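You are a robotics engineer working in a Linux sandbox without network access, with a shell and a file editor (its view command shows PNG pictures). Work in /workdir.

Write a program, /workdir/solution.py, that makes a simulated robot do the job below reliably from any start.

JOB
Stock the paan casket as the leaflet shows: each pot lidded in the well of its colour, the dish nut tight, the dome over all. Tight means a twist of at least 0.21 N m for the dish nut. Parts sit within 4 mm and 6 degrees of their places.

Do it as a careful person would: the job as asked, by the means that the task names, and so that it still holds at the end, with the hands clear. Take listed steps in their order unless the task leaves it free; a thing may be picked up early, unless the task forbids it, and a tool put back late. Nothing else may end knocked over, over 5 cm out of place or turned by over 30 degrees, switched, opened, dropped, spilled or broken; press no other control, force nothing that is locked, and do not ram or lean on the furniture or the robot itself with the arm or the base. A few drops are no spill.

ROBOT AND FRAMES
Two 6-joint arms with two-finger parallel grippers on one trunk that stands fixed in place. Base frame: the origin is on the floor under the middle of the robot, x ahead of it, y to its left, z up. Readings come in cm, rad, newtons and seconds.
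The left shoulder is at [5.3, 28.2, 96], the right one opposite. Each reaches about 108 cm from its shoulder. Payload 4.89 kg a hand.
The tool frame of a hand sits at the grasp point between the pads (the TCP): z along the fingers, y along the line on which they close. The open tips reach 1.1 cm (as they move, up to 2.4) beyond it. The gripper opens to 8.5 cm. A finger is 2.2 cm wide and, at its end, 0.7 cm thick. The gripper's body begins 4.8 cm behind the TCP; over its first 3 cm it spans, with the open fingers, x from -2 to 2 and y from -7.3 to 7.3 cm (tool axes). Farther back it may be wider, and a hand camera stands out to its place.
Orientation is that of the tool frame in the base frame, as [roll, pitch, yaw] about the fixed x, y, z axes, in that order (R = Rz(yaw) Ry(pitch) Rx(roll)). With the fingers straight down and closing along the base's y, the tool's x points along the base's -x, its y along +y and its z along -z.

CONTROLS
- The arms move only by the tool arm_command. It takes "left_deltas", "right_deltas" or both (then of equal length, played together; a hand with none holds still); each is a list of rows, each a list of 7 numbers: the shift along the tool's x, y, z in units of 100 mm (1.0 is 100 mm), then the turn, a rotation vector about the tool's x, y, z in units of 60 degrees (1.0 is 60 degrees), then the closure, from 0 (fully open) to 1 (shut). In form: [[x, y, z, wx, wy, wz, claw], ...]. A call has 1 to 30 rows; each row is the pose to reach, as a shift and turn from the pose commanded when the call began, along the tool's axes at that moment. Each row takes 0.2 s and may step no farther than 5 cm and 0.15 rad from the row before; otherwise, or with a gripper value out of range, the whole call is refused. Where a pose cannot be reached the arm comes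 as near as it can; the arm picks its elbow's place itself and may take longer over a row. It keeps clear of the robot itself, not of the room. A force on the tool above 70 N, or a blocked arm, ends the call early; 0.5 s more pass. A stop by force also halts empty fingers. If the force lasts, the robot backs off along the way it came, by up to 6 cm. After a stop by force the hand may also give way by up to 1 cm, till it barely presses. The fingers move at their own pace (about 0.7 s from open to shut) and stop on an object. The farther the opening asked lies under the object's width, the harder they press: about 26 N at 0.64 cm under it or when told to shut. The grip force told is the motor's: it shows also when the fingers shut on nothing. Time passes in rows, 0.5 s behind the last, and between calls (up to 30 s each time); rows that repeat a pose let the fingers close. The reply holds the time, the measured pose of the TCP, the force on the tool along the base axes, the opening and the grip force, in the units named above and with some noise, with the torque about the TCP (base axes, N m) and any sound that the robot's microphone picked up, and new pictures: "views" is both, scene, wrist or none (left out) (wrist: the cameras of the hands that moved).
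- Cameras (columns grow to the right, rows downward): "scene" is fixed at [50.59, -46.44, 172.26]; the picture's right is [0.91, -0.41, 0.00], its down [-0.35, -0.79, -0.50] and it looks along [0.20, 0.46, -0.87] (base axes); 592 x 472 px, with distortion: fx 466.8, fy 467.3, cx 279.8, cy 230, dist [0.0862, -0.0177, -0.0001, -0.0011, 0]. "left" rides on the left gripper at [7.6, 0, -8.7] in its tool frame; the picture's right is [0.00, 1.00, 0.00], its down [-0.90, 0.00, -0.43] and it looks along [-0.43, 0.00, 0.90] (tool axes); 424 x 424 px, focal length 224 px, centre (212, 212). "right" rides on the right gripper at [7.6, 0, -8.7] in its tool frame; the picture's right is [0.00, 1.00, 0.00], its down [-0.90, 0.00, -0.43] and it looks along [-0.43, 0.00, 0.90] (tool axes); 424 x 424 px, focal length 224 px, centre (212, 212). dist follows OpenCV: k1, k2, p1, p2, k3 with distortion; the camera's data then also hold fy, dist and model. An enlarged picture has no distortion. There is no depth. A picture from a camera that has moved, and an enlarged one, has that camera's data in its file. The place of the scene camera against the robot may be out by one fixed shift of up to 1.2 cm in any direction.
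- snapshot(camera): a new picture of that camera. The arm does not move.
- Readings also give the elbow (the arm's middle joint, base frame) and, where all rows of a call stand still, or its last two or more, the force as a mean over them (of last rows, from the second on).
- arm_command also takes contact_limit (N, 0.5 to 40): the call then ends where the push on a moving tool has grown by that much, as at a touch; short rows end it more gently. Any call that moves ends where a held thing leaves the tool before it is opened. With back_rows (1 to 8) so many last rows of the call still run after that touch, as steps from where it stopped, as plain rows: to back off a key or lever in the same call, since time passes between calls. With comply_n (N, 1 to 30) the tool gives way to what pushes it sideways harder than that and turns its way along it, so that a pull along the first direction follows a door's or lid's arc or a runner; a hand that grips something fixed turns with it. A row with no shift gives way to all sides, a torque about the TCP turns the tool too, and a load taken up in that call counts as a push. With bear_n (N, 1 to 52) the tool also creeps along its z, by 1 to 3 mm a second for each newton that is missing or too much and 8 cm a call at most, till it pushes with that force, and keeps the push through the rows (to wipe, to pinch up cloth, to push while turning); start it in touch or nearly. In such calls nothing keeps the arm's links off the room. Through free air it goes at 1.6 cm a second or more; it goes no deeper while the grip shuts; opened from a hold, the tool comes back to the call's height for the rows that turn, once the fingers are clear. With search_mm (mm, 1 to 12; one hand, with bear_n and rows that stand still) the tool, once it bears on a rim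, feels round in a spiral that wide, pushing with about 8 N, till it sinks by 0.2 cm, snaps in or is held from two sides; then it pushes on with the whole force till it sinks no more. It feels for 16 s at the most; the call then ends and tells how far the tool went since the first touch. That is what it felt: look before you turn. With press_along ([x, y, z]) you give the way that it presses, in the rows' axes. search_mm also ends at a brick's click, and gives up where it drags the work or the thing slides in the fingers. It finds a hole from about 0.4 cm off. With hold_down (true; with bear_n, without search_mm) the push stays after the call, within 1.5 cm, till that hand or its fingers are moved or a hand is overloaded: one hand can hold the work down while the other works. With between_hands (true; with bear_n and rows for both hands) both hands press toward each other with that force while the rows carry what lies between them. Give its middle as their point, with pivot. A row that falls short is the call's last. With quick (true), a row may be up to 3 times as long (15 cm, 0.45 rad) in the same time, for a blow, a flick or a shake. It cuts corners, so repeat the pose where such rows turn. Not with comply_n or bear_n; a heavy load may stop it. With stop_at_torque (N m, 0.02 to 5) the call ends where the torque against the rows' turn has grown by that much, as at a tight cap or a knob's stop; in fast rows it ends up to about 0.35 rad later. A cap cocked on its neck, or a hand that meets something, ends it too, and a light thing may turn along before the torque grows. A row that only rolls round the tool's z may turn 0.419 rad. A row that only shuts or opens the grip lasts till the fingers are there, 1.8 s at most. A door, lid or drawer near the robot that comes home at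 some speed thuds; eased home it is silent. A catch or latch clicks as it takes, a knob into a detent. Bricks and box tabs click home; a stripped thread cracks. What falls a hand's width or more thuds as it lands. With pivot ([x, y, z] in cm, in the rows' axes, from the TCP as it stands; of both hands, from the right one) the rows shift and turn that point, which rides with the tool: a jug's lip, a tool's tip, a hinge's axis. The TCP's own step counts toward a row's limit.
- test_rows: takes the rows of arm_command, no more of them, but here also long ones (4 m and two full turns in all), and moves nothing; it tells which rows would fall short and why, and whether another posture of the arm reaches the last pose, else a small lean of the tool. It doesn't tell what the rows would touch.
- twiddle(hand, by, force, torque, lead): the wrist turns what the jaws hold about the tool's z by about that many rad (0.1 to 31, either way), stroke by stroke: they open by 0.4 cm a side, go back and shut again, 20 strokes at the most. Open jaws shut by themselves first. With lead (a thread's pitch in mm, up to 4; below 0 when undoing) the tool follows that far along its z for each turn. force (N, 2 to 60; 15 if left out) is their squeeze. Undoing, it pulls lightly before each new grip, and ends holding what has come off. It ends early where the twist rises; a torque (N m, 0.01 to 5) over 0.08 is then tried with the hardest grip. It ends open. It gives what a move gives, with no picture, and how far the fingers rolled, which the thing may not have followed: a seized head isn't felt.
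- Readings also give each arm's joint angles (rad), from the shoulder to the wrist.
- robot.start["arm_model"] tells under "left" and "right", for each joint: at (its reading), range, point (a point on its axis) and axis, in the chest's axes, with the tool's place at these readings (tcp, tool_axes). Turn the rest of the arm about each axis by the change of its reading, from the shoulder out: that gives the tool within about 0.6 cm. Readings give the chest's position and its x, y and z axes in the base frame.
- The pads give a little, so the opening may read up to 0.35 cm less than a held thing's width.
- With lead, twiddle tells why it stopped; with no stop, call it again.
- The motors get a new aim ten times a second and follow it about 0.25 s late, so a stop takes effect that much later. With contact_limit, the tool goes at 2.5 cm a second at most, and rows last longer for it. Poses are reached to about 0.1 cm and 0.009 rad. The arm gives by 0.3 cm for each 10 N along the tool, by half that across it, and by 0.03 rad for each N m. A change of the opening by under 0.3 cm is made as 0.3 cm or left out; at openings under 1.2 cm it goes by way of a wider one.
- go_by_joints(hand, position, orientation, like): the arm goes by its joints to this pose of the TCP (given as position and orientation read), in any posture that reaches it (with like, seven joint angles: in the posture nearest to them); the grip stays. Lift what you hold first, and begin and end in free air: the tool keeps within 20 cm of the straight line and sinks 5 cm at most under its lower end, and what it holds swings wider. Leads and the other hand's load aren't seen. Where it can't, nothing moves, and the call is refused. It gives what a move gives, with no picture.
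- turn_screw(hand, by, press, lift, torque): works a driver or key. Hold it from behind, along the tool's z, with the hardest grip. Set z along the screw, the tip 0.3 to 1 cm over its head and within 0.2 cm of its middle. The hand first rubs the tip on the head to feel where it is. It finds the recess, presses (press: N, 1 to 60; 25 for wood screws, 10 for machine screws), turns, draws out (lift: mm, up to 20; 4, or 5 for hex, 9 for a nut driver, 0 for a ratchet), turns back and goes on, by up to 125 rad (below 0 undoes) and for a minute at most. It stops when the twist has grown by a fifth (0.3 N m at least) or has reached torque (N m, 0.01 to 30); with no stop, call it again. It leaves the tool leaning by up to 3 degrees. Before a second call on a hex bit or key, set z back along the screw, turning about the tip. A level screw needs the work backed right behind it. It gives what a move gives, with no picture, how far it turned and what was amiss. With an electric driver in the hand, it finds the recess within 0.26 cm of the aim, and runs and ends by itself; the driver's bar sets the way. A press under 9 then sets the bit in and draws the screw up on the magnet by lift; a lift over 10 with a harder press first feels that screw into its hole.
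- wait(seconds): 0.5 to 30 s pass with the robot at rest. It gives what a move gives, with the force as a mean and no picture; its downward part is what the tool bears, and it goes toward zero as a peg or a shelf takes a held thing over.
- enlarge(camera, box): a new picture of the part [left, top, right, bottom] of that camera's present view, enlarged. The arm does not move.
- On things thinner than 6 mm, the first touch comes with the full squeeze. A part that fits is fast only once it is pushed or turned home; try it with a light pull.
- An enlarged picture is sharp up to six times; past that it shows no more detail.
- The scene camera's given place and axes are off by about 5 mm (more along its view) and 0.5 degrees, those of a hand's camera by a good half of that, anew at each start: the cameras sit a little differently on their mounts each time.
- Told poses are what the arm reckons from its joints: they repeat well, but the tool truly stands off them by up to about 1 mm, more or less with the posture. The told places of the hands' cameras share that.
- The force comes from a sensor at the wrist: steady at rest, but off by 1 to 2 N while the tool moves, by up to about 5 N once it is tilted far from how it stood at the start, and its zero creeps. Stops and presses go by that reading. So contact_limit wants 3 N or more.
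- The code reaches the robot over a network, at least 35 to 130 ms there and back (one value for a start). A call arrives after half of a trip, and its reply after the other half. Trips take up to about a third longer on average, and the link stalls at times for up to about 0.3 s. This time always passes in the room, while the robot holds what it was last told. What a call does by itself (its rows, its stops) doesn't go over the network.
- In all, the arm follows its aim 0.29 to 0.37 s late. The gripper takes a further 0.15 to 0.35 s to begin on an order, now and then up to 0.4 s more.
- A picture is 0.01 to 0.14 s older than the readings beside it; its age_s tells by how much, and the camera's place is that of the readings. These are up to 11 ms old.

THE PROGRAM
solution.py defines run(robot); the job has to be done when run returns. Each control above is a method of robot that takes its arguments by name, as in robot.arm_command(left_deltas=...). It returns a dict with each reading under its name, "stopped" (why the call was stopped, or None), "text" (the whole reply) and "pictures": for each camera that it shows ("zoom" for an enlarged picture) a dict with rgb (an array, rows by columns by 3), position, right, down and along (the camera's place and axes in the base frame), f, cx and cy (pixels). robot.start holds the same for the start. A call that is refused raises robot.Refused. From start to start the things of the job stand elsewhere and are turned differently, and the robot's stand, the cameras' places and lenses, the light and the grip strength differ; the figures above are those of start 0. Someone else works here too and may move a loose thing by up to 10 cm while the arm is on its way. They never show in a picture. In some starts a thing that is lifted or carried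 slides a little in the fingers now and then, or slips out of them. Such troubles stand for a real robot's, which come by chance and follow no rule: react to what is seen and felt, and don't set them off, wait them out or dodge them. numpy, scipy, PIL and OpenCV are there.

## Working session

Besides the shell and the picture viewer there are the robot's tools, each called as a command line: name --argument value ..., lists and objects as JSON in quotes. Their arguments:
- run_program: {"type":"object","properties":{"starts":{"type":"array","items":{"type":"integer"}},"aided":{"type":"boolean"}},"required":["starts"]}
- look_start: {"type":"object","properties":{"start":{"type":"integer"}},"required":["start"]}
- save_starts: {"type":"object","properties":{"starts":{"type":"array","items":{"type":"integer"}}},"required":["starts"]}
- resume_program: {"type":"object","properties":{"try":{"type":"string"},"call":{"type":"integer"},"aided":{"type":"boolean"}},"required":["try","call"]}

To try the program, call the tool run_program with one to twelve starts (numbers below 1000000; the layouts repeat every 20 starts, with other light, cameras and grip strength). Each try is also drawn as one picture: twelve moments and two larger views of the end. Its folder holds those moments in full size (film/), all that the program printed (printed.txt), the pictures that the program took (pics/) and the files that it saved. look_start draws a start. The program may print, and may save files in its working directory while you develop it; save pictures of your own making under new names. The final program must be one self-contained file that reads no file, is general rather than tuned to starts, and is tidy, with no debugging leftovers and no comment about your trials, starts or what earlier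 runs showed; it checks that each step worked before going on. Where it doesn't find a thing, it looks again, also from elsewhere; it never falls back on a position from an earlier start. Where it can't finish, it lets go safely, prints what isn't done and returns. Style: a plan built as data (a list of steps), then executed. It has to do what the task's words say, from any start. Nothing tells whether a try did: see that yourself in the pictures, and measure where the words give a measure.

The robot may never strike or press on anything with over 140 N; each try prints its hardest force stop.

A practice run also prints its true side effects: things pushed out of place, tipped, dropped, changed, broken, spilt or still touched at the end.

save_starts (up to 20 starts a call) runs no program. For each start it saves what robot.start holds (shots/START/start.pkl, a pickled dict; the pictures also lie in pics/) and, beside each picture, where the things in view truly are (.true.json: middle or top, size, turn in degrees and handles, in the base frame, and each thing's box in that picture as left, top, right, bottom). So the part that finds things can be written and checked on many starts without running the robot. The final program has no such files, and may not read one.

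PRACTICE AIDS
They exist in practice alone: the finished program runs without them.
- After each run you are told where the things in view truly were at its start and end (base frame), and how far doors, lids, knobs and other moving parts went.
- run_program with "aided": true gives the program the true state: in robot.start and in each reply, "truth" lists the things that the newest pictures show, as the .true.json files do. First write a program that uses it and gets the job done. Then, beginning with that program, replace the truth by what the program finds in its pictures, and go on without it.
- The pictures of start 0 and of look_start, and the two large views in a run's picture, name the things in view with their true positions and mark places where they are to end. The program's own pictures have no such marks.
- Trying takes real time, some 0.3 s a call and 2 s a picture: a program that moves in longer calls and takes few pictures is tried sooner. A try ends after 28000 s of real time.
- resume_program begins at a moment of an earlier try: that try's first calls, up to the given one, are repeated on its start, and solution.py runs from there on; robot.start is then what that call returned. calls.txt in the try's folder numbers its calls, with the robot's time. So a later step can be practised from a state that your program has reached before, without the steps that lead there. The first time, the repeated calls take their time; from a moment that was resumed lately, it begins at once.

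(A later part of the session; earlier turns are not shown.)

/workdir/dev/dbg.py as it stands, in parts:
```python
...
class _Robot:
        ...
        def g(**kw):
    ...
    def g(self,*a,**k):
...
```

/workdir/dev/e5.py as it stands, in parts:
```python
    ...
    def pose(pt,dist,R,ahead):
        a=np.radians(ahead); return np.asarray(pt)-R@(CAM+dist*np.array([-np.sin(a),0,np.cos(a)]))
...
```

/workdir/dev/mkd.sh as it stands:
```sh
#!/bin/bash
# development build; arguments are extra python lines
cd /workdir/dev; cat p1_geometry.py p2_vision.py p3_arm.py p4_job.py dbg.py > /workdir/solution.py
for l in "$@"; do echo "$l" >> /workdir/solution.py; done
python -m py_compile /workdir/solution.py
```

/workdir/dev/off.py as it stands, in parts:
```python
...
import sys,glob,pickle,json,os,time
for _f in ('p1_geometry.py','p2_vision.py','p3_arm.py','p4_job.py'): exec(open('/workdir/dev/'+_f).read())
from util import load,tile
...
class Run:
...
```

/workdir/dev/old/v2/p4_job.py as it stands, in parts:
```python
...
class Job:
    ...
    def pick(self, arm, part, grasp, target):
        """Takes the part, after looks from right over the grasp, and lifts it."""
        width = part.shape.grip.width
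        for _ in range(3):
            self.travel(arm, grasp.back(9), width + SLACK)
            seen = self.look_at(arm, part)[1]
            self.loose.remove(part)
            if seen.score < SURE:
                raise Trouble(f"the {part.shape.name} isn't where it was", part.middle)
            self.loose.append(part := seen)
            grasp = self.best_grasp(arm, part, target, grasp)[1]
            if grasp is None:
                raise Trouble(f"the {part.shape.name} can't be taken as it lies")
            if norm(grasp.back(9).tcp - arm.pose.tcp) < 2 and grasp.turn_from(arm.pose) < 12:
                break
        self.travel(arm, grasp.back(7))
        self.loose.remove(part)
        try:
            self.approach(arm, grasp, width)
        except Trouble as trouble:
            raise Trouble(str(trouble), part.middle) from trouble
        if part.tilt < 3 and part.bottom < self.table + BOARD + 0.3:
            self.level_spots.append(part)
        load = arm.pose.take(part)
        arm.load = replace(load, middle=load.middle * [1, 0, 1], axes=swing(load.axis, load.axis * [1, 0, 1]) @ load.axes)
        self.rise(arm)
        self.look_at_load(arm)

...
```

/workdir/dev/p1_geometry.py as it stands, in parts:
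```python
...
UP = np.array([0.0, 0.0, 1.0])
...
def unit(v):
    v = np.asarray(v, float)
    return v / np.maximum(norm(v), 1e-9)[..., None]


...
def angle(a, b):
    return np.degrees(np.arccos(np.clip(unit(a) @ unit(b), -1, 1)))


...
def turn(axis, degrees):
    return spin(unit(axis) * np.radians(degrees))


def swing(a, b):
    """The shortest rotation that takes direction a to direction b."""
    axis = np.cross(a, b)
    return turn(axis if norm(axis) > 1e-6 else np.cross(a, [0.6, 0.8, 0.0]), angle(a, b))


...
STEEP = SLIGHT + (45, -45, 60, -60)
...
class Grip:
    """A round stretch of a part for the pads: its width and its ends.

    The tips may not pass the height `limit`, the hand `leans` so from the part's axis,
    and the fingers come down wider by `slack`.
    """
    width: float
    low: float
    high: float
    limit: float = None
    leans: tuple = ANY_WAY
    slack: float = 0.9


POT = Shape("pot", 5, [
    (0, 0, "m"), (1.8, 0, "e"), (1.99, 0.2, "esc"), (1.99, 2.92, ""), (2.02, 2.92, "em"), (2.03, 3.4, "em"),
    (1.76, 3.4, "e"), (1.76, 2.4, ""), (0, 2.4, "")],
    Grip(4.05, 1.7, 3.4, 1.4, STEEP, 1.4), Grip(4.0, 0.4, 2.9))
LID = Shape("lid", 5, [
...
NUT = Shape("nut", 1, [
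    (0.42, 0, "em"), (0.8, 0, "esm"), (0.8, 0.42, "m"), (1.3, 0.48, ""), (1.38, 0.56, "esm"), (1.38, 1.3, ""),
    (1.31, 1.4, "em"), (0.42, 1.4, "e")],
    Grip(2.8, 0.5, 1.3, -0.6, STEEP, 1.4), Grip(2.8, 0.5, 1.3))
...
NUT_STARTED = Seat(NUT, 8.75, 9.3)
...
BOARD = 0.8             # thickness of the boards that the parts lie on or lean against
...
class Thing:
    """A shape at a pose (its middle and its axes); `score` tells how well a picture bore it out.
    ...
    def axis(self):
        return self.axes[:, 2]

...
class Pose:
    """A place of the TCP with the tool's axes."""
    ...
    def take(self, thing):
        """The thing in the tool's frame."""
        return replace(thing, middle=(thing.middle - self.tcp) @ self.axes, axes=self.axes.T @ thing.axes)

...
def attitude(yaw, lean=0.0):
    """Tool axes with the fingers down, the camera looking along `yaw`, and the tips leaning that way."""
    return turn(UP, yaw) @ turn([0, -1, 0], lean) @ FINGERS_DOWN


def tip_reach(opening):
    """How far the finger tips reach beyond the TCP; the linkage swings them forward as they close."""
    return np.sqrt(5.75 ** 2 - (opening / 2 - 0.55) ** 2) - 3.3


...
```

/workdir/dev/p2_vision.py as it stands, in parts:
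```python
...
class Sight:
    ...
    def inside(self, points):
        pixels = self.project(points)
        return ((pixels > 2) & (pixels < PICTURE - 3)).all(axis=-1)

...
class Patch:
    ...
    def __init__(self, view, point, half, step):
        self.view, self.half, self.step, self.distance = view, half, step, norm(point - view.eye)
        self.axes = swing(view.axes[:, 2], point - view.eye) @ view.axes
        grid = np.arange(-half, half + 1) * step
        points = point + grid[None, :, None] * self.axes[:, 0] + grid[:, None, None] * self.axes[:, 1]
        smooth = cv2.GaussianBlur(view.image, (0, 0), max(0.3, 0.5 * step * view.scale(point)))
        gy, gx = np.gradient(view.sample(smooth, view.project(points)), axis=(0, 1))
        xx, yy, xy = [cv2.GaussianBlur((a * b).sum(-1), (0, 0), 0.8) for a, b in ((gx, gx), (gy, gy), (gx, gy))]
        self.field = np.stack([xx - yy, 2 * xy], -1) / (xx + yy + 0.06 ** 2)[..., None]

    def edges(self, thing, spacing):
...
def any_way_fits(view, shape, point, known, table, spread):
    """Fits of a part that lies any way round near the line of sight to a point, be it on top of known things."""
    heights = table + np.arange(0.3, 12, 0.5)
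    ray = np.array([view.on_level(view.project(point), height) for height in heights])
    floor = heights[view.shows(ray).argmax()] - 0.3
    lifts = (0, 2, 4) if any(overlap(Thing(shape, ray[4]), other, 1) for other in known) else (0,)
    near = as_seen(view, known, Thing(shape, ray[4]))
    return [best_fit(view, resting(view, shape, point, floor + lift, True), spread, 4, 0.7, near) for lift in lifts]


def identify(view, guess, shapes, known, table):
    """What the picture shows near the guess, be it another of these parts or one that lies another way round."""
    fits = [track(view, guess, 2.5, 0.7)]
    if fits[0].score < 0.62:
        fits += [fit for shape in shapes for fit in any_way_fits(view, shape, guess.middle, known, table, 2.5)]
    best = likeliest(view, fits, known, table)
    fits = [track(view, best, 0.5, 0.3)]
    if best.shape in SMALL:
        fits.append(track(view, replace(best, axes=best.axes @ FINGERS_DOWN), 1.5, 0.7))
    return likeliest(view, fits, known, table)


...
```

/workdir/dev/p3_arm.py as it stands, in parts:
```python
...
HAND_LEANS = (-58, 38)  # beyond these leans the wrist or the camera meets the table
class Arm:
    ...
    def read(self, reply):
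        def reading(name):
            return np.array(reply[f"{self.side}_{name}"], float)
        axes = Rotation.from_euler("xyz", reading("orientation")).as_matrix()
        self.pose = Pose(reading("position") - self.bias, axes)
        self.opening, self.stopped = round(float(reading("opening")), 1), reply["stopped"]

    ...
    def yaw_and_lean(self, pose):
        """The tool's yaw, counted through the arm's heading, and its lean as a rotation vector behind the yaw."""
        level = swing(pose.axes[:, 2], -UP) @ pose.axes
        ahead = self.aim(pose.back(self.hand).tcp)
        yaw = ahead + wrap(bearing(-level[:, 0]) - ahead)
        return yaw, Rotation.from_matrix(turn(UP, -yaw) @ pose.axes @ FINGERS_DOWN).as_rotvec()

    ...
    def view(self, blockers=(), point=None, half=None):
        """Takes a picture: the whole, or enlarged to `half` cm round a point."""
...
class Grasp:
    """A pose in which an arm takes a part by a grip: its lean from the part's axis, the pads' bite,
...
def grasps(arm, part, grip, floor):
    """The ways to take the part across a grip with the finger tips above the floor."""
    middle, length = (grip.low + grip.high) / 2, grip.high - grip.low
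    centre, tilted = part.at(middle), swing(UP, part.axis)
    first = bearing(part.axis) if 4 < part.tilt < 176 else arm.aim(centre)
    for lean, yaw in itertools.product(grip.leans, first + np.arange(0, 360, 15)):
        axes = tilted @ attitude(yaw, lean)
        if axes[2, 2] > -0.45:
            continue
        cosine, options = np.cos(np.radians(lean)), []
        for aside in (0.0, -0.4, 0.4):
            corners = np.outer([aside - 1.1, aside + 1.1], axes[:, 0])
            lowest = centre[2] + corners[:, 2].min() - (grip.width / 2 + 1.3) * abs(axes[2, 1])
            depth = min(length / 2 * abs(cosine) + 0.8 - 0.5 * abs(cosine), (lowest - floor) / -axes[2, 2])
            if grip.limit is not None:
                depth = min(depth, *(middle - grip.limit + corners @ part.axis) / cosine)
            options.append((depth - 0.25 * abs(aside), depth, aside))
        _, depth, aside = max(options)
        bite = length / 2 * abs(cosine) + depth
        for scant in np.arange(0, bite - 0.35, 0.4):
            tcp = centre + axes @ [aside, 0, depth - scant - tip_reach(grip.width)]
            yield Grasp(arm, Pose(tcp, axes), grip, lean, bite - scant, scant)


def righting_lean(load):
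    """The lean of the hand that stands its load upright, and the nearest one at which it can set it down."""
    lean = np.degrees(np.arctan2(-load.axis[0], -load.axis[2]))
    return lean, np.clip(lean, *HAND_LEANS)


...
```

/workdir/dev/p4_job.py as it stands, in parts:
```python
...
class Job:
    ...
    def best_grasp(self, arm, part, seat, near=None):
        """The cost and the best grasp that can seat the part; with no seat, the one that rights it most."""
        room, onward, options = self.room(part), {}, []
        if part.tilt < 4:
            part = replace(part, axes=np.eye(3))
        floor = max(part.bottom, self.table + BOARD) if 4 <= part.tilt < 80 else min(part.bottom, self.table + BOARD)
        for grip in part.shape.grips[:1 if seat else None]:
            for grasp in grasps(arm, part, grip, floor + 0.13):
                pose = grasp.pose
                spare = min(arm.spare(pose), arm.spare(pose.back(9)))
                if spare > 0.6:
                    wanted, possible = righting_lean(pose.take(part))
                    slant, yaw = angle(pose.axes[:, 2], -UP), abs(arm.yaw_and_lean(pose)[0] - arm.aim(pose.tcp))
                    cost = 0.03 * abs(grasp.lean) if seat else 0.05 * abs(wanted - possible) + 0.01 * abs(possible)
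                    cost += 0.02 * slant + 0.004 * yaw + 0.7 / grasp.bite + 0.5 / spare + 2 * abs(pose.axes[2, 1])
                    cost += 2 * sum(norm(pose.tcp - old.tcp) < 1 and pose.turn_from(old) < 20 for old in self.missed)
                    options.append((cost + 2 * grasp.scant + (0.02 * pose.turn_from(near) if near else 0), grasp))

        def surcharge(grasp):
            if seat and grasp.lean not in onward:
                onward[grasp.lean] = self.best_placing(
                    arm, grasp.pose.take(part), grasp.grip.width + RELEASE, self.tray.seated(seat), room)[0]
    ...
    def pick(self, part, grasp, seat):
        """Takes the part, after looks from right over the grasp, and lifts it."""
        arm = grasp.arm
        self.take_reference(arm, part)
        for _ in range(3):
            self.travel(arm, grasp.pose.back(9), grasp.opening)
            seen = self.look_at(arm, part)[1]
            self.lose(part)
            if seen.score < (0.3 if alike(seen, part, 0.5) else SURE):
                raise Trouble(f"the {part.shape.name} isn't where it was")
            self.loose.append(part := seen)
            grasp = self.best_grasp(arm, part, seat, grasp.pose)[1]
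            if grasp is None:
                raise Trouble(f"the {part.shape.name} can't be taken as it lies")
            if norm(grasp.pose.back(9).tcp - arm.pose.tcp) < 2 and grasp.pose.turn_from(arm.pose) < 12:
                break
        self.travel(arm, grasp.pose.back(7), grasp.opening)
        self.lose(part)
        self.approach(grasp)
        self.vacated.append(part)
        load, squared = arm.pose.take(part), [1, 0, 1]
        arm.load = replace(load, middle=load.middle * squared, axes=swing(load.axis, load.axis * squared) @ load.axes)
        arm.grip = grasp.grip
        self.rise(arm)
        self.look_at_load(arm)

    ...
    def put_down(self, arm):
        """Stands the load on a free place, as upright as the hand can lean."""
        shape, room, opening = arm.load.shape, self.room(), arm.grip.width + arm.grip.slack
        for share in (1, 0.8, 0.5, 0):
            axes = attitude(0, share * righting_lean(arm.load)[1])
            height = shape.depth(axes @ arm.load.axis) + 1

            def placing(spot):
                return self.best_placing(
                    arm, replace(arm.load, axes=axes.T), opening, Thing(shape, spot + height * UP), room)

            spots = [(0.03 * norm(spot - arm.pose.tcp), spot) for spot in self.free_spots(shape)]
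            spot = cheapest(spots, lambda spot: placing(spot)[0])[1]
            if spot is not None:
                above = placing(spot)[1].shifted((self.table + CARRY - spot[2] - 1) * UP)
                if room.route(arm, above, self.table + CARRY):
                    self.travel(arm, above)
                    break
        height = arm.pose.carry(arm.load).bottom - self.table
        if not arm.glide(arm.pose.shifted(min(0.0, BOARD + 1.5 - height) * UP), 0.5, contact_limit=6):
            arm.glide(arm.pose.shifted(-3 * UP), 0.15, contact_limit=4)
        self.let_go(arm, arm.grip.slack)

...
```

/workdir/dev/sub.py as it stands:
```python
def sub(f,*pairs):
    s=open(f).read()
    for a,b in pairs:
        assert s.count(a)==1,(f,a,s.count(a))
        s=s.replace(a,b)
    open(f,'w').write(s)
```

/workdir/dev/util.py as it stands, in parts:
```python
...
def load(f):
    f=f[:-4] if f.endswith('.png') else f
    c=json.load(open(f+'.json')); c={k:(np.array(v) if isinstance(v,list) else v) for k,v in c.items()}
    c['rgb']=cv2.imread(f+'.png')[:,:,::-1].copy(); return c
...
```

```bash
cd /workdir/dev; ./py - <<'E'
from sub import sub
sub('p1_geometry.py',
('''    and the fingers come down wider by `slack`.
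    """''','''    and the fingers come down wider by `slack`. An `endwise` grip is one on the two ends instead.
    """'''),
('''    slack: float = 0.9
''','''    slack: float = 0.9
    endwise: bool = False
'''),
('Grip(4.0, 0.4, 2.9))','Grip(4.0, 0.4, 2.9), Grip(3.4, 0.0, 3.4, leans=STEEP, endwise=True))'))
sub('p2_vision.py',
('''        self.field = np.stack([xx - yy, 2 * xy], -1) / (xx + yy + 0.06 ** 2)[..., None]
''','''        self.field = np.stack([xx - yy, 2 * xy], -1) * (view.inside(points) / (xx + yy + 0.06 ** 2))[..., None]
'''),
('spread, 4, 0.7, near) for lift','spread, 6, 0.7, near) for lift'),
('any_way_fits(view, shape, guess.middle, known, table, 2.5)','any_way_fits(view, shape, guess.middle, known, table, 3.0)'))
sub('p3_arm.py',
('''def righting_lean(load):
    """The lean of the hand that stands its load upright, and the nearest one at which it can set it down."""
    lean = np.degrees(np.arctan2(-load.axis[0], -load.axis[2]))
    return lean, np.clip(lean, *HAND_LEANS)
''','''def end_grasps(arm, part, grip):
    """The ways to take a part that lies on its side by its two ends."""
    if 55 < part.tilt < 125:
        for across, lean, depth in itertools.product((part.axis, -part.axis), grip.leans, (0.7, 0.0)):
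            along = turn(across, lean) @ unit(np.cross(across, np.cross(across, UP)))
            axes = np.stack([np.cross(across, along), across, along], axis=1)
            tcp = part.middle + (depth - tip_reach(grip.width)) * along
            yield Grasp(arm, Pose(tcp, axes), grip, lean, part.shape.radius + depth)


def righting_lean(load):
    """The lean of the hand at which it can set its load down most nearly upright, and the tilt that is left."""
    lean = np.degrees(np.arctan2(-load.axis[0], -load.axis[2])) if abs(load.axis[1]) < 0.7 else 0.0
    lean = np.clip(lean, *HAND_LEANS)
    return lean, angle(attitude(0, lean) @ load.axis, UP)
'''))
sub('p4_job.py',
('''        floor = max(part.bottom, self.table + BOARD) if 4 <= part.tilt < 80 else min(part.bottom, self.table + BOARD)
''','''        board = min(self.table + BOARD, part.middle[2] - 0.35)
        floor = max(part.bottom, board) if 4 <= part.tilt < 80 else min(part.bottom, board)
'''),
('''            for grasp in grasps(arm, part, grip, floor + 0.13):''','''            for grasp in end_grasps(arm, part, grip) if grip.endwise else grasps(arm, part, grip, floor + 0.13):'''),
('''                    wanted, possible = righting_lean(pose.take(part))
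''','''                    lean, tilt = righting_lean(pose.take(part))
'''),
('0.05 * abs(wanted - possible) + 0.01 * abs(possible)','0.05 * tilt + 0.01 * abs(lean)'),
('share * righting_lean(arm.load)[1])','share * righting_lean(arm.load)[0])'),
('''        load, squared = arm.pose.take(part), [1, 0, 1]
        arm.load = replace(load, middle=load.middle * squared, axes=swing(load.axis, load.axis * squared) @ load.axes)
''','''        load = arm.pose.take(part)
        squared = load.axis * ([0, 1, 0] if grasp.grip.endwise else [1, 0, 1])
        arm.load = replace(load, middle=load.middle * [1, 0, 1], axes=swing(load.axis, squared) @ load.axes)
'''))
E
cat > /tmp/d3.py <<'E'
exec(open('/workdir/dev/off.py').read())
def show(job,part,seat=None):
    for arm in job.arms:
        t=time.process_time(); c,g=job.best_grasp(arm,part,seat)
        print(part.shape.name,part.middle,'%.0f'%part.tilt,arm.side,'%.2f'%c,g and (g.pose.tcp,'%.0f'%arm.yaw_and_lean(g.pose)[0],arm.yaw_and_lean(g.pose)[1],g.grip.width,g.lean,'%.1f %.1f'%(g.bite,g.scant)),'cpu %.1f'%(time.process_time()-t))
job=Run('015_start16').job(160)
true=Thing(POT,np.array([68.83,0.92,79.1]),swing(UP,np.array([0.56,-0.83,0.]))); job.loose.append(true); show(job,true)
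show(job,[p for p in job.loose if p.shape is NUT][0],NUT_STARTED)
job=Run('015_start17').job(640); n=Thing(NUT,np.array([66.61,-5.84,76.82]),swing(UP,turn([1,0,0],-11)@UP)); job.loose.append(n); show(job,n,NUT_STARTED)
E
./py /tmp/d3.py; ./py /tmp/d5.py; ls ../runs/015_start1[67]/state*; ./mkd.sh "RESUME='/workdir/runs/015_start16/state_159_s4.pkl'" "DROPS=dict(pot=3)" "SEED=1" "UNTIL=5"
```

```text
pot [68.83  0.92 79.1 ] 90 right 5.04 (array([68.59,  0.76, 80.71]), '34', array([-0.  , -0.17, -0.  ]), 3.4, -10, '2.7 0.0') cpu 0.3
pot [68.83  0.92 79.1 ] 90 left 5.23 (array([68.59,  0.76, 80.71]), '34', array([-0.  , -0.17,  0.  ]), 3.4, -10, '2.7 0.0') cpu 0.2
nut [ 64.81 -45.75  76.71] 12 right 1.55 (array([ 64.81, -45.84,  78.91]), '-90', array([-0.  ,  0.03,  0.  ]), 2.8, 10, '0.8 0.0') cpu 0.0
nut [ 64.81 -45.75  76.71] 12 left inf None cpu 0.0
nut [66.61 -5.84 76.82] 11 right 1.54 (array([66.61, -5.77, 79.01]), '90', array([-0.  ,  0.02,  0.  ]), 2.8, 10, '0.8 0.0') cpu 0.0
nut [66.61 -5.84 76.82] 11 left 1.52 (array([66.61, -5.77, 79.01]), '-90', array([ 0.  , -0.02,  0.  ]), 2.8, -10, '0.8 0.0') cpu 0.0
163 floor 76.5 off 1.8
  lift 0 top ['0.43 t90', '0.39 t90', '0.37 t105', '0.36 t165'] true rank [0, 18] ['0.43', '0.32'] [array([68.96,  0.99, 78.76])] 1.0
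  lift 2 top ['0.35 t105', '0.34 t90', '0.32 t75', '0.32 t165'] true rank [1, 28] ['0.34', '0.28'] [array([68.14,  0.79, 80.76])] 1.0
164 floor 76.5 off 0.9
  lift 0 top ['0.46 t90', '0.41 t90', '0.39 t30', '0.38 t165'] true rank [0, 14] ['0.46', '0.33'] [array([68.85,  0.95, 78.76])] 1.0
  lift 2 top ['0.40 t90', '0.37 t90', '0.36 t30', '0.35 t15'] true rank [0, 21] ['0.40', '0.30'] [array([68.1 ,  0.82, 80.76])] 1.1
168 floor 76.5 off 3.9
  lift 0 top ['0.50 t60', '0.43 t120', '0.43 t45', '0.43 t135'] true rank [] [] [] 1.1
  lift 2 top ['0.39 t60', '0.39 t135', '0.38 t120', '0.37 t75'] true rank [] [] [] 1.0
170 floor 76.5 off 2.1
  lift 0 top ['0.49 t90', '0.39 t90', '0.37 t105', '0.36 t75'] true rank [0, 21] ['0.49', '0.29'] [array([68.99,  1.35, 78.76])] 1.0
  lift 2 top ['0.34 t90', '0.32 t180', '0.32 t165', '0.31 t105'] true rank [11] ['0.29'] [array([68.18,  0.03, 80.76])] 1.0
185 floor 76.5 off 2.8
  lift 0 top ['0.34 t120', '0.30 t135', '0.30 t105', '0.30 t60'] true rank [16] ['0.25'] [array([69.03,  0.91, 78.76])] 1.0
  lift 2 top ['0.36 t120', '0.34 t60', '0.31 t105', '0.30 t90'] true rank [] [] [] 1.0
254 floor 76.5 off 2.4
  lift 0 top ['0.34 t75', '0.33 t90', '0.33 t120', '0.32 t150'] true rank [1] ['0.33'] [array([69.26,  1.04, 78.76])] 1.0
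  lift 2 top ['0.29 t90', '0.29 t120', '0.28 t75', '0.28 t90'] true rank [] [] [] 1.0
../runs/015_start16/state_0_s0.pkl
../runs/015_start16/state_109_s4.pkl
../runs/015_start16/state_132_s4.pkl
../runs/015_start16/state_159_s4.pkl
../runs/015_start16/state_15_s2.pkl
../runs/015_start16/state_27_s3.pkl
../runs/015_start16/state_5_s1.pkl
../runs/015_start16/state_62_s4.pkl
../runs/015_start16/state_80_s4.pkl
../runs/015_start17/state_0_s0.pkl
../runs/015_start17/state_111_s4.pkl
../runs/015_start17/state_144_s4.pkl
../runs/015_start17/state_158_s4.pkl
../runs/015_start17/state_15_s2.pkl
../runs/015_start17/state_192_s4.pkl
../runs/015_start17/state_217_s4.pkl
../runs/015_start17/state_241_s4.pkl
../runs/015_start17/state_265_s5.pkl
../runs/015_start17/state_286_s5.pkl
../runs/015_start17/state_28_s3.pkl
../runs/015_start17/state_321_s5.pkl
../runs/015_start17/state_340_s5.pkl
../runs/015_start17/state_367_s5.pkl
../runs/015_start17/state_394_s5.pkl
../runs/015_start17/state_429_s5.pkl
../runs/015_start17/state_453_s5.pkl
../runs/015_start17/state_477_s5.pkl
../runs/015_start17/state_501_s5.pkl
../runs/015_start17/state_518_s5.pkl
../runs/015_start17/state_553_s6.pkl
../runs/015_start17/state_573_s6.pkl
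../runs/015_start17/state_5_s1.pkl
../runs/015_start17/state_609_s7.pkl
../runs/015_start17/state_633_s7.pkl
../runs/015_start17/state_63_s4.pkl
../runs/015_start17/state_653_s7.pkl
../runs/015_start17/state_673_s7.pkl
../runs/015_start17/state_693_s7.pkl
../runs/015_start17/state_713_s7.pkl
../runs/015_start17/state_733_s7.pkl
../runs/015_start17/state_753_s7.pkl
../runs/015_start17/state_82_s4.pkl
```

resume_program --try "015_start16" --call 159 --aided true

```text
start 16: the program crashed; ended at 362 s after 0 calls; force stops 0; side effects: none; picture: runs/016_start16/film.png
truly, at the start (base frame, cm): paan casket tray middle [70.8, 2.5, 80.6], turned -91.0 degrees; white pot middle [58.2, -26.6, 78.5], turned -17.0 degrees; pot lid middle [55.5, 17.6, 77.7], turned 1.0 degrees; blue pot middle [51.5, -41.9, 78.5], turned 129.0 degrees; pot lid middle [72.2, 19.5, 78.0], turned -110.0 degrees; red pot middle [51.3, -19.6, 78.5], turned -97.0 degrees; pot lid middle [74.0, 33.8, 77.7], turned 97.0 degrees; green pot middle [63.3, -15.4, 78.5], turned 42.0 degrees; pot lid middle [58.7, 29.0, 78.0], turned -49.0 degrees; yellow pot middle [54.5, -33.7, 78.5], turned -90.0 degrees; pot lid middle [69.3, 27.9, 78.0], turned -91.0 degrees; leaf dish middle [72.9, -32.0, 77.6], turned -1.0 degrees; casket dome middle [57.9, 44.8, 83.8], turned -168.0 degrees; dish nut middle [64.7, -45.9, 76.8], turned -157.0 degrees; pot board middle [62.0, -30.0, 76.4], turned -90.0 degrees; dome board middle [61.9, 33.6, 76.4], turned -91.0 degrees
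truly, at the end (base frame, cm): paan casket tray middle [70.8, 2.5, 80.6], turned -91.0 degrees; white pot middle [58.2, -26.6, 78.5], turned -17.0 degrees; pot lid middle [55.5, 17.6, 77.7], turned 1.0 degrees; blue pot middle [51.5, -41.9, 78.5], turned 129.0 degrees; pot lid middle [72.2, 19.5, 78.0], turned -110.0 degrees; red pot middle [51.3, -19.6, 78.5], turned -97.0 degrees; pot lid middle [74.0, 33.8, 77.7], turned 97.0 degrees; green pot middle [68.8, 0.8, 79.2], turned -147.0 degrees; pot lid middle [58.7, 29.0, 78.0], turned -49.0 degrees; yellow pot middle [54.5, -33.7, 78.5], turned -90.0 degrees; pot lid middle [69.3, 27.9, 78.0], turned -91.0 degrees; leaf dish middle [72.9, -32.0, 77.6], turned -1.0 degrees; casket dome middle [57.9, 44.8, 83.8], turned -168.0 degrees; dome board middle [61.9, 33.6, 76.4], turned -91.0 degrees; leaflet middle [97.7, 1.7, 89.3], turned -94.0 degrees; pot board middle [62.0, -30.0, 76.4], turned -90.0 degrees
Traceback (most recent call last):
  File "solution.py", line 2004, in run
    _S['rng']=np.random.default_rng(int(robot.start['pictures']['scene']['rgb'].sum())+globals().get('SEED',0))
                                        ~~~~~~~~~~~~~~~~~~~~~~~^^^^^^^^^
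KeyError: 'scene'
```

```bash
cd /workdir/dev; sed -i "s/int(robot.start\['pictures'\]\['scene'\]\['rgb'\].sum())/int(sum(p['rgb'].sum() for p in robot.start.get('pictures',{}).values()))/" dbg.py; ./mkd.sh "RESUME='/workdir/runs/015_start16/state_159_s4.pkl'" "DROPS=dict(pot=3)" "SEED=1" "UNTIL=5"
```

```text
(no output)
```

resume_program --try "015_start16" --call 159 --aided true

```text
start 16: the program ran to its end; ended at 802 s after 206 calls; force stops 0; side effects: none; picture: runs/017_start16/film.png
truly, at the start (base frame, cm): paan casket tray middle [70.8, 2.5, 80.6], turned -91.0 degrees; white pot middle [58.2, -26.6, 78.5], turned -17.0 degrees; pot lid middle [55.5, 17.6, 77.7], turned 1.0 degrees; blue pot middle [51.5, -41.9, 78.5], turned 129.0 degrees; pot lid middle [72.2, 19.5, 78.0], turned -110.0 degrees; red pot middle [51.3, -19.6, 78.5], turned -97.0 degrees; pot lid middle [74.0, 33.8, 77.7], turned 97.0 degrees; green pot middle [63.3, -15.4, 78.5], turned 42.0 degrees; pot lid middle [58.7, 29.0, 78.0], turned -49.0 degrees; yellow pot middle [54.5, -33.7, 78.5], turned -90.0 degrees; pot lid middle [69.3, 27.9, 78.0], turned -91.0 degrees; leaf dish middle [72.9, -32.0, 77.6], turned -1.0 degrees; casket dome middle [57.9, 44.8, 83.8], turned -168.0 degrees; dish nut middle [64.7, -45.9, 76.8], turned -157.0 degrees; pot board middle [62.0, -30.0, 76.4], turned -90.0 degrees; dome board middle [61.9, 33.6, 76.4], turned -91.0 degrees
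truly, at the end (base frame, cm): paan casket tray middle [71.2, 2.7, 80.6], turned -91.0 degrees; white pot middle [76.0, 2.7, 78.2], turned 90.0 degrees; pot lid middle [55.5, 17.6, 77.7], turned 1.0 degrees; blue pot middle [72.7, 7.5, 78.2], turned -143.0 degrees; pot lid middle [72.2, 19.5, 78.0], turned -110.0 degrees; red pot middle [67.2, 5.7, 78.2], turned -130.0 degrees; pot lid middle [74.0, 33.8, 77.7], turned 97.0 degrees; green pot middle [67.2, -0.1, 78.2], turned 151.0 degrees; pot lid middle [58.7, 29.0, 78.0], turned -49.0 degrees; yellow pot middle [72.6, -1.8, 78.2], turned 9.0 degrees; pot lid middle [69.3, 27.9, 78.0], turned -91.0 degrees; leaf dish middle [72.9, -32.0, 77.6], turned -1.0 degrees; casket dome middle [57.9, 44.8, 83.8], turned -168.0 degrees; dish nut middle [64.7, -45.9, 76.8], turned -157.0 degrees; pot board middle [62.0, -30.0, 76.4], turned -90.0 degrees; leaflet middle [97.7, 1.7, 89.3], turned -94.0 degrees
put each pot into the well of its colour: the pot can't be taken as it lies
drop pot 193
put each pot into the well of its colour: dropped on purpose
drop pot 224
put each pot into the well of its colour: dropped on purpose
done at 801.9 s, calls 365 cpu 71
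```

```bash
cd /workdir/runs/017_start16; sed 's/ c\[[^]]*\]//g; s/  */ /g' log.txt | cut -c1-190 | head -60
```

```text
 0.0 #159 STEP put each pot into the well of its colour
 0.0 #159 > changes
 365.0 #161 changed [[67.13 0.05 78.53] [ 55.13 -10.95 78.53] [69.73 1.25 78.53] [64.33 -0.55 78.53] [ 57.33 -12.75 78.53]] truth [('green pot', [68.8, 0.8, 79.2], 90)]
 365.0 #166 cand <pot [68.82 0.92 78.96] t90 s0.71> | err [ 0.02 0.12 -0.24] tilt 90 green 
 365.0 #166 cand <pot [ 55.77 -11.35 82.02] t97 s0.23> | err [4.47 8.25 3.52] tilt 0 red po
 365.0 #166 cand <pot [60.6 -3.47 80.71] t90 s0.21> | err [-8.2 -4.27 1.51] tilt 90 green 
 365.0 #166 cpu 13.1
 365.0 #166 > inspect <pot [68.82 0.92 78.96] t90 s0.71>
 387.5 #169 identify <pot [68.83 0.86 79.2 ] t90 s0.70> | err [ 0.03 0.06 -0. ] tilt 90 green cpu 1
 392.5 #171 identify <pot [68.85 0.88 79.04] t90 s0.70> | err [ 0.05 0.08 -0.16] tilt 90 green cpu 1
 392.5 #171 = <pot [68.85 0.88 79.04] t90 s0.70> | err [ 0.05 0.08 -0.16] tilt 90 green 
 392.5 #171 grasp left <pot [68.85 0.88 79.04] t90 s0.70> [inf None] cpu 0.0
 392.5 #171 grasp right <pot [68.85 0.88 79.04] t90 s0.70> [8.78 {right ([70.25 -1.74 80.21] yaw-32 lean61) w4.0 lean30 bite0.6}] cpu 0.3
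 392.5 #171 > pick <pot [68.85 0.88 79.04] t90 s0.70> {right ([70.25 -1.74 80.21] yaw-32 lean61) w4.0 lean30 bite0.6} seat:pot3
 409.2 #177 look right <pot [68.79 0.92 79.2 ] t90 s0.82> moved [-0.06 0.04 0.16] | err [-0.01 0.12 -0. ] tilt 90 green 
 409.2 #177 grasp right <pot [68.79 0.92 79.2 ] t90 s0.82> [inf None] cpu 0.3
 409.2 #177 TROUBLE the pot can't be taken as it lies
 409.2 #177 > recover
 412.8 #178 > find_tray
 421.1 #182 look right <tray [70.76 2.58 80.66] t0 s0.77> moved [0.04 0.04 0.12] | err [-0.04 0.08 0.06] tilt 0 yaw -91.0
 421.1 #182 grasp left <pot [68.79 0.92 79.2 ] t90 s0.82> [inf None] cpu 0.0
 421.1 #182 grasp right <pot [68.79 0.92 79.2 ] t90 s0.82> [inf None] cpu 0.3
 421.1 #182 > lay_aside [<pot [68.79 0.92 79.2 ] t90 s0.82>]
 421.1 #182 grasp right <pot [68.79 0.92 79.2 ] t90 s0.82> [5.02 {right ([68.56 0.75 80.81] yaw34 lean10) w3.4 lean-10 bite2.7}] cpu 0.3
 421.1 #182 grasp left <pot [68.79 0.92 79.2 ] t90 s0.82> [5.22 {left ([68.56 0.75 80.81] yaw34 lean10) w3.4 lean-10 bite2.7}] cpu 0.2
 421.1 #182 > pick <pot [68.79 0.92 79.2 ] t90 s0.82> {right ([68.56 0.75 80.81] yaw34 lean10) w3.4 lean-10 bite2.7} None
 428.4 #186 look right <pot [68.79 0.94 79.07] t90 s0.69> moved [-0. 0.02 -0.13] | err [-0.01 0.14 -0.13] tilt 90 green 
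 428.4 #186 grasp right <pot [68.79 0.94 79.07] t90 s0.69> [5.06 {right ([68.55 0.78 80.68] yaw34 lean10) w3.4 lean-10 bite2.7}] cpu 0.2
 434.3 #188 . arm_command [[contact_limit 6]] [68.22, 0.61, 82.43] F [0.3, 0.1, 0.7] T [-0.02, 0.04, -0.03] o 4.28 
 437.4 #189 . arm_command [[contact_limit 3.50]] [68.5, 0.74, 80.76] F [0.3, -0.2, 1.2] T [0.02, 0.05, -0.03] o 4.32 
 439.4 #190 opening 0.00 -> 3.4
 442.4 #192 load <pot [68.85 0.98 89. ] t89 s0.68> in hand [-0.03 0.09 1.75] [ 0. -1. -0.02] o 3.4 | err [ 0.05 0.08 -0.1 ] tilt 90 green 
 442.4 #192 > put_down right
 445.5 #193 DROP ON PURPOSE <pot [58.61 2.11 89.13] t72 s0.68> tray [70.76 2.58 80.66]
 447.3 #194 SOUND ['heard: thud']
 447.3 #194 opening 4.20 -> 4.2
 449.1 #195 opening 0.00 -> 0.0
 449.1 #195 TROUBLE dropped on purpose
 449.1 #195 > recover
 449.9 #196 opening 0.00 -> 0.0
 449.9 #196 > find_tray
 456.6 #200 look right <tray [71.11 2.84 80.67] t0 s0.77> moved [0.03 0.04 0.11] | err [-0.09 0.14 0.07] tilt 0 yaw -91.0
 456.6 #200 > changes
 459.9 #202 changed [[60.2 13.65 78.53] [67.4 0.25 78.53] [62.4 15.45 78.53] [62.8 12.45 78.53] [64.8 -0.95 78.53]] truth [('green pot', [61.2, 14.2, 78.0], 89)]
 459.9 #207 cand <pot [61.17 14.22 77.99] t89 s0.70> | err [-0.03 0.02 -0.01] tilt 89 green 
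 459.9 #207 cand <pot [65.4 0.29 81.53] t165 s0.23> | err [ 4.2 -13.91 3.53] tilt 89 green 
 459.9 #207 cpu 11.2
 459.9 #207 > inspect <pot [61.17 14.22 77.99] t89 s0.70>
 480.4 #210 identify <pot [61.21 14.24 78.04] t89 s0.75> | err [0.01 0.04 0.04] tilt 89 green cpu 1
 485.0 #212 identify <pot [61.28 14.19 77.98] t89 s0.70> | err [ 0.08 -0.01 -0.02] tilt 89 green cpu 1
 485.0 #212 = <pot [61.28 14.19 77.98] t89 s0.70> | err [ 0.08 -0.01 -0.02] tilt 89 green 
 485.0 #212 grasp right <pot [ 58.19 -26.5 78.48] t0 s0.84> [0.57 {right ([ 58.19 -26.5 80.44] yaw2 lean0) w4.0 lean0 bite2.0}] cpu 0.4
 485.0 #212 grasp right <pot [ 51.51 -41.78 78.52] t0 s0.83> [0.62 {right ([ 51.51 -41.78 80.48] yaw-17 lean0) w4.0 lean0 bite2.0}] cpu 0.4
 485.0 #212 grasp right <pot [ 51.27 -19.5 78.51] t0 s0.85> [0.67 {right ([ 51.27 -19.5 80.47] yaw11 lean0) w4.0 lean0 bite2.0}] cpu 0.4
 485.0 #212 grasp left <pot [61.28 14.19 77.98] t89 s0.70> [3.72 {left ([60.59 12.51 78.92] yaw68 lean29) w4.0 lean-60 bite1.4}] cpu 0.2
 485.0 #212 grasp right <pot [ 54.5 -33.6 78.49] t0 s0.79> [0.73 {right ([ 54.5 -33.6 80.45] yaw-6 lean0) w4.0 lean0 bite2.0}] cpu 0.4
 485.0 #212 > pick <pot [ 58.19 -26.5 78.48] t0 s0.84> {right ([ 58.19 -26.5 80.44] yaw2 lean0) w4.0 lean0 bite2.0} seat:pot0
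 499.1 #217 look right <pot [ 58.17 -26.52 78.49] t0 s0.84> moved [-0.02 -0.03 0. ] | err [-0.03 0.08 -0.01] tilt 0 white 
 499.1 #217 grasp right <pot [ 58.17 -26.52 78.49] t0 s0.84> [0.57 {right ([ 58.17 -26.52 80.44] yaw2 lean0) w4.0 lean0 bite2.0}] cpu 0.4
 505.1 #219 . arm_command [[contact_limit 6]] [58.19, -26.5, 82.18] F [0.6, 0.2, 0.4] T [-0.04, 0.09, -0.02] o 5.44 
```

```bash
cd /workdir/dev; sed -i 's/if axes\[2, 2\] > -0.45:/if axes[2, 2] > -0.6:/' p3_arm.py; ./mkd.sh "DROPS=dict(pot=2,lid=2,dish=1,nut=1,dome=1)" "MAXCALLS=1300" "MAXCPU=1100"
```

```text
(no output)
```

run_program --starts '[205,208,210,215]' --aided true

```text
start 205: the program ran to its end; ended at 2182 s after 832 calls; force stops 0; side effects: none; picture: runs/018_start205/film.png
truly, at the start (base frame, cm): paan casket tray middle [87.4, -3.6, 80.6], turned 3.0 degrees; white pot middle [76.5, -24.4, 78.5], turned -161.0 degrees; pot lid middle [71.0, 21.5, 78.0], turned -94.0 degrees; blue pot middle [68.4, -25.8, 78.5], turned 53.0 degrees; pot lid middle [73.5, 14.8, 78.0], turned -94.0 degrees; red pot middle [84.7, -20.1, 78.5], turned 55.0 degrees; pot lid middle [88.6, 31.5, 78.0], turned 9.0 degrees; green pot middle [85.4, -47.1, 78.5], turned 33.0 degrees; pot lid middle [66.0, 11.5, 77.7], turned -1.0 degrees; yellow pot middle [72.1, -36.5, 78.5], turned 147.0 degrees; pot lid middle [79.0, 13.2, 78.0], turned 83.0 degrees; leaf dish middle [87.5, -33.2, 77.6], turned 89.0 degrees; casket dome middle [73.3, 35.6, 83.8], turned 148.0 degrees; dish nut middle [76.5, -44.3, 77.5], turned -162.0 degrees; dome board middle [78.8, 26.4, 76.4], turned -94.0 degrees
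truly, at the end (base frame, cm): paan casket tray middle [84.9, -3.2, 80.6], turned 3.0 degrees; white pot middle [84.6, 1.7, 78.2], turned -71.0 degrees; pot lid middle [80.1, -2.0, 80.5], turned -94.0 degrees; blue pot middle [80.1, -1.9, 78.2], turned 51.0 degrees; pot lid middle [88.1, -7.0, 80.5], turned 112.0 degrees; red pot middle [82.3, -7.2, 78.2], turned 159.0 degrees; green pot middle [88.1, -7.1, 78.2], turned 95.0 degrees; pot lid middle [82.3, -7.2, 80.5], turned 146.0 degrees; yellow pot middle [89.5, -1.4, 78.2], turned 174.0 degrees; pot lid middle [84.6, 1.7, 80.5], turned 53.0 degrees; leaf dish middle [84.9, -3.2, 83.2], turned -156.0 degrees; casket dome middle [73.3, 35.6, 83.8], turned 148.0 degrees; dish nut middle [94.0, -8.8, 77.3], turned -17.0 degrees
drop pot 112
put each pot into the well of its colour: dropped on purpose
drop pot 174
put each pot into the well of its colour: dropped on purpose
drop lid 334
put a lid on each pot: dropped on purpose
put a lid on each pot: the fingers didn't close on a part 1.34 cm wide
drop lid 465
put a lid on each pot: dropped on purpose
drop dish 572
put the leaf dish onto the post: dropped on purpose
drop nut 627
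screw the nut on tight: dropped on purpose
screw the nut on tight: the nut can't be taken as it lies
screw the nut on tight: the nut can't be taken as it lies
screw the nut on tight: the nut can't be taken as it lies
screw the nut on tight: the nut can't be taken as it lies
screw the nut on tight: the nut can't be taken as it lies
screw the nut on tight: the nut can't be taken as it lies
screw the nut on tight: the nut can't be taken as it lies
not done screw the nut on tight

start 208: the program ran to its end; ended at 1802 s after 725 calls; force stops 0; side effects: none; picture: runs/018_start208/film.png
truly, at the start (base frame, cm): paan casket tray middle [82.3, -11.7, 80.6], turned -107.0 degrees; white pot middle [87.9, -56.4, 78.3], turned 123.0 degrees; pot lid middle [68.9, 15.4, 78.0], turned -94.0 degrees; blue pot middle [74.3, -55.9, 78.5], turned -141.0 degrees; pot lid middle [68.4, 6.6, 78.0], turned 47.0 degrees; red pot middle [66.0, -38.9, 78.3], turned 121.0 degrees; pot lid middle [75.1, 16.4, 78.0], turned -80.0 degrees; green pot middle [85.8, -29.4, 78.5], turned -110.0 degrees; pot lid middle [85.9, 5.2, 78.0], turned 174.0 degrees; yellow pot middle [70.8, -45.2, 78.5], turned -87.0 degrees; pot lid middle [83.9, 14.5, 78.0], turned -94.0 degrees; leaf dish middle [88.1, -42.7, 77.6], turned -78.0 degrees; casket dome middle [81.8, 36.8, 83.7], turned 105.0 degrees; dish nut middle [82.0, -54.5, 77.5], turned 26.0 degrees; pot board middle [78.0, -41.1, 76.4], turned -87.0 degrees; dome board middle [76.8, 20.4, 76.4], turned -94.0 degrees
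truly, at the end (base frame, cm): paan casket tray middle [80.2, -10.8, 80.6], turned -124.0 degrees; pot lid middle [78.5, -6.1, 80.5], turned -121.0 degrees; blue pot middle [84.1, -7.8, 78.2], turned -49.0 degrees; pot lid middle [84.1, -7.8, 80.5], turned -109.0 degrees; red pot middle [78.5, -6.1, 78.2], turned -129.0 degrees; pot lid middle [75.4, -10.9, 80.5], turned -113.0 degrees; green pot middle [75.3, -10.9, 78.2], turned -144.0 degrees; leaf dish middle [80.2, -10.7, 83.2], turned -11.0 degrees; casket dome middle [80.3, -10.8, 83.5], turned -45.0 degrees; dish nut middle [80.2, -10.8, 84.7], turned -35.0 degrees; pot board middle [78.0, -41.1, 76.4], turned -87.0 degrees
drop pot 81
put each pot into the well of its colour: dropped on purpose
drop pot 134
put each pot into the well of its colour: dropped on purpose
drop lid 288
put a lid on each pot: dropped on purpose
drop lid 396
put a lid on each pot: dropped on purpose
drop dish 453
put the leaf dish onto the post: dropped on purpose
drop nut 508
screw the nut on tight: dropped on purpose
put the dome over all: the dome isn't where it was
drop dome 633
put the dome over all: dropped on purpose
put the dome over all: the dome doesn't show in the fingers
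done at 1801.8 s, calls 725 cpu 298

start 210: the program ran to its end; ended at 1908 s after 770 calls; force stops 0; side effects: none; picture: runs/018_start210/film.png
truly, at the start (base frame, cm): paan casket tray middle [77.8, 0.7, 80.6], turned 12.0 degrees; white pot middle [75.7, -22.1, 78.5], turned -180.0 degrees; pot lid middle [58.5, 39.7, 78.0], turned 11.0 degrees; blue pot middle [60.6, -43.2, 78.5], turned -88.0 degrees; pot lid middle [65.5, 15.2, 78.0], turned -95.0 degrees; red pot middle [55.1, -14.9, 77.7], turned -113.0 degrees; pot lid middle [68.2, 28.5, 78.0], turned -149.0 degrees; green pot middle [73.9, -15.2, 78.1], turned 36.0 degrees; pot lid middle [74.4, 18.5, 78.0], turned -15.0 degrees; yellow pot middle [62.4, -19.9, 78.5], turned -41.0 degrees; pot lid middle [54.9, 31.4, 77.7], turned -99.0 degrees; leaf dish middle [70.5, -34.8, 77.6], turned 98.0 degrees; casket dome middle [73.9, 43.2, 83.6], turned -82.0 degrees; dish nut middle [73.6, -45.4, 77.5], turned 78.0 degrees; dome board middle [67.0, 30.0, 76.4], turned -90.0 degrees; pot board middle [67.8, -31.9, 76.4], turned -88.0 degrees
truly, at the end (base frame, cm): paan casket tray middle [77.7, 0.7, 80.6], turned 12.0 degrees; white pot middle [76.7, 5.5, 78.2], turned -99.0 degrees; pot lid middle [76.7, 5.6, 80.5], turned -35.0 degrees; blue pot middle [72.8, 1.3, 78.2], turned -67.0 degrees; pot lid middle [72.7, 1.3, 80.5], turned -104.0 degrees; red pot middle [75.7, -3.7, 78.2], turned -47.0 degrees; pot lid middle [75.7, -3.6, 80.5], turned -168.0 degrees; leaf dish middle [77.7, 0.7, 83.2], turned -92.0 degrees; casket dome middle [77.8, 0.7, 83.5], turned -150.0 degrees; dish nut middle [77.7, 0.7, 84.7], turned 2.0 degrees; pot board middle [67.8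, -31.9, 76.4], turned -88.0 degrees; dome board middle [67.0, 30.1, 76.4], turned -90.0 degrees
drop pot 104
put each pot into the well of its colour: dropped on purpose
drop pot 211
put each pot into the well of its colour: dropped on purpose
drop lid 407
put a lid on each pot: dropped on purpose
drop lid 438
put a lid on each pot: dropped on purpose
put the leaf dish onto the post: the lift was stopped (stopped in row 9 (right hand): the held thing left the tool; the commanded pose is now the measured one)
drop dish 561
put the leaf dish onto the post: dropped on purpose
drop nut 616
screw the nut on tight: dropped on purpose
drop dome 725
put the dome over all: dropped on purpose
done at 1908.2 s, calls 770 cpu 311

start 215: the program ran to its end; ended at 2255 s after 909 calls; force stops 0; side effects: none; picture: runs/018_start215/film.png
truly, at the start (base frame, cm): paan casket tray middle [76.8, -9.0, 80.6], turned -147.0 degrees; white pot middle [72.2, -26.8, 78.5], turned -126.0 degrees; pot lid middle [64.5, 14.5, 78.0], turned -90.0 degrees; blue pot middle [68.1, -50.9, 78.5], turned 36.0 degrees; pot lid middle [82.2, 9.8, 78.0], turned -86.0 degrees; red pot middle [64.8, -29.5, 78.5], turned -122.0 degrees; pot lid middle [71.5, 16.8, 78.0], turned -51.0 degrees; green pot middle [79.6, -27.1, 78.5], turned 57.0 degrees; pot lid middle [76.5, 8.0, 78.0], turned -90.0 degrees; yellow pot middle [64.4, -40.4, 78.5], turned 6.0 degrees; pot lid middle [84.2, 18.8, 77.7], turned -26.0 degrees; leaf dish middle [81.6, -42.9, 77.5], turned 85.0 degrees; casket dome middle [74.1, 30.9, 83.8], turned -2.0 degrees; dish nut middle [61.8, -48.8, 77.5], turned 157.0 degrees; pot board middle [70.2, -41.3, 76.4], turned -89.0 degrees; dome board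 middle [72.0, 20.0, 76.4], turned -90.0 degrees
truly, at the end (base frame, cm): paan casket tray middle [76.7, -9.0, 80.6], turned -150.0 degrees; white pot middle [79.1, -13.2, 78.2], turned -174.0 degrees; pot lid middle [73.4, -12.6, 80.5], turned 115.0 degrees; pot lid middle [77.3, -4.1, 80.5], turned -124.0 degrees; red pot middle [77.3, -4.2, 78.2], turned 36.0 degrees; pot lid middle [72.3, -7.1, 80.5], turned -109.0 degrees; green pot middle [72.3, -7.1, 78.2], turned 47.0 degrees; pot lid middle [79.0, -13.2, 80.5], turned -1.0 degrees; yellow pot middle [73.4, -12.7, 78.2], turned 169.0 degrees; leaf dish middle [76.7, -9.1, 83.2], turned 101.0 degrees; casket dome middle [77.3, 14.2, 82.6], turned 18.0 degrees; dish nut middle [76.7, -9.0, 84.7], turned -116.0 degrees; pot board middle [70.2, -41.3, 76.4], turned -89.0 degrees; leaflet middle [105.7, -8.0, 89.3], turned -89.0 degrees; steel cup of fennel seeds middle [103.0, -40.0, 78.0], turned -90.0 degrees
drop pot 72
put each pot into the well of its colour: dropped on purpose
drop pot 106
put each pot into the well of its colour: dropped on purpose
drop lid 338
put a lid on each pot: dropped on purpose
put a lid on each pot: the fingers didn't close on a part 4.05 cm wide
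drop lid 505
put a lid on each pot: dropped on purpose
drop dish 661
put the leaf dish onto the post: dropped on purpose
drop nut 716
screw the nut on tight: dropped on purpose
drop dome 809
put the dome over all: dropped on purpose
()
    ~~~~~~~~~~~~~~~^^
  File "solution.py", line 1981, in _ts
    return _stock(self)
  File "solution.py", line 1371, in take_stock
    raise Missing("not found: " + ", ".join(shape.name for shape in self.lacking()))
          ~~~~~~~^^^^^^^^^^^^^^^^^^^^^^^^^^^^^^^^^^^^^^^^^^^^^^^^^^^^^^^^^^^^^^^^^^^
  File "solution.py", line 1985, in _ti
    if text.startswith('not found'): raise RuntimeError(text)
                                     ^^^^^^^^^^^^^^^^^^^^^^^^
RuntimeError: not found: dome
```

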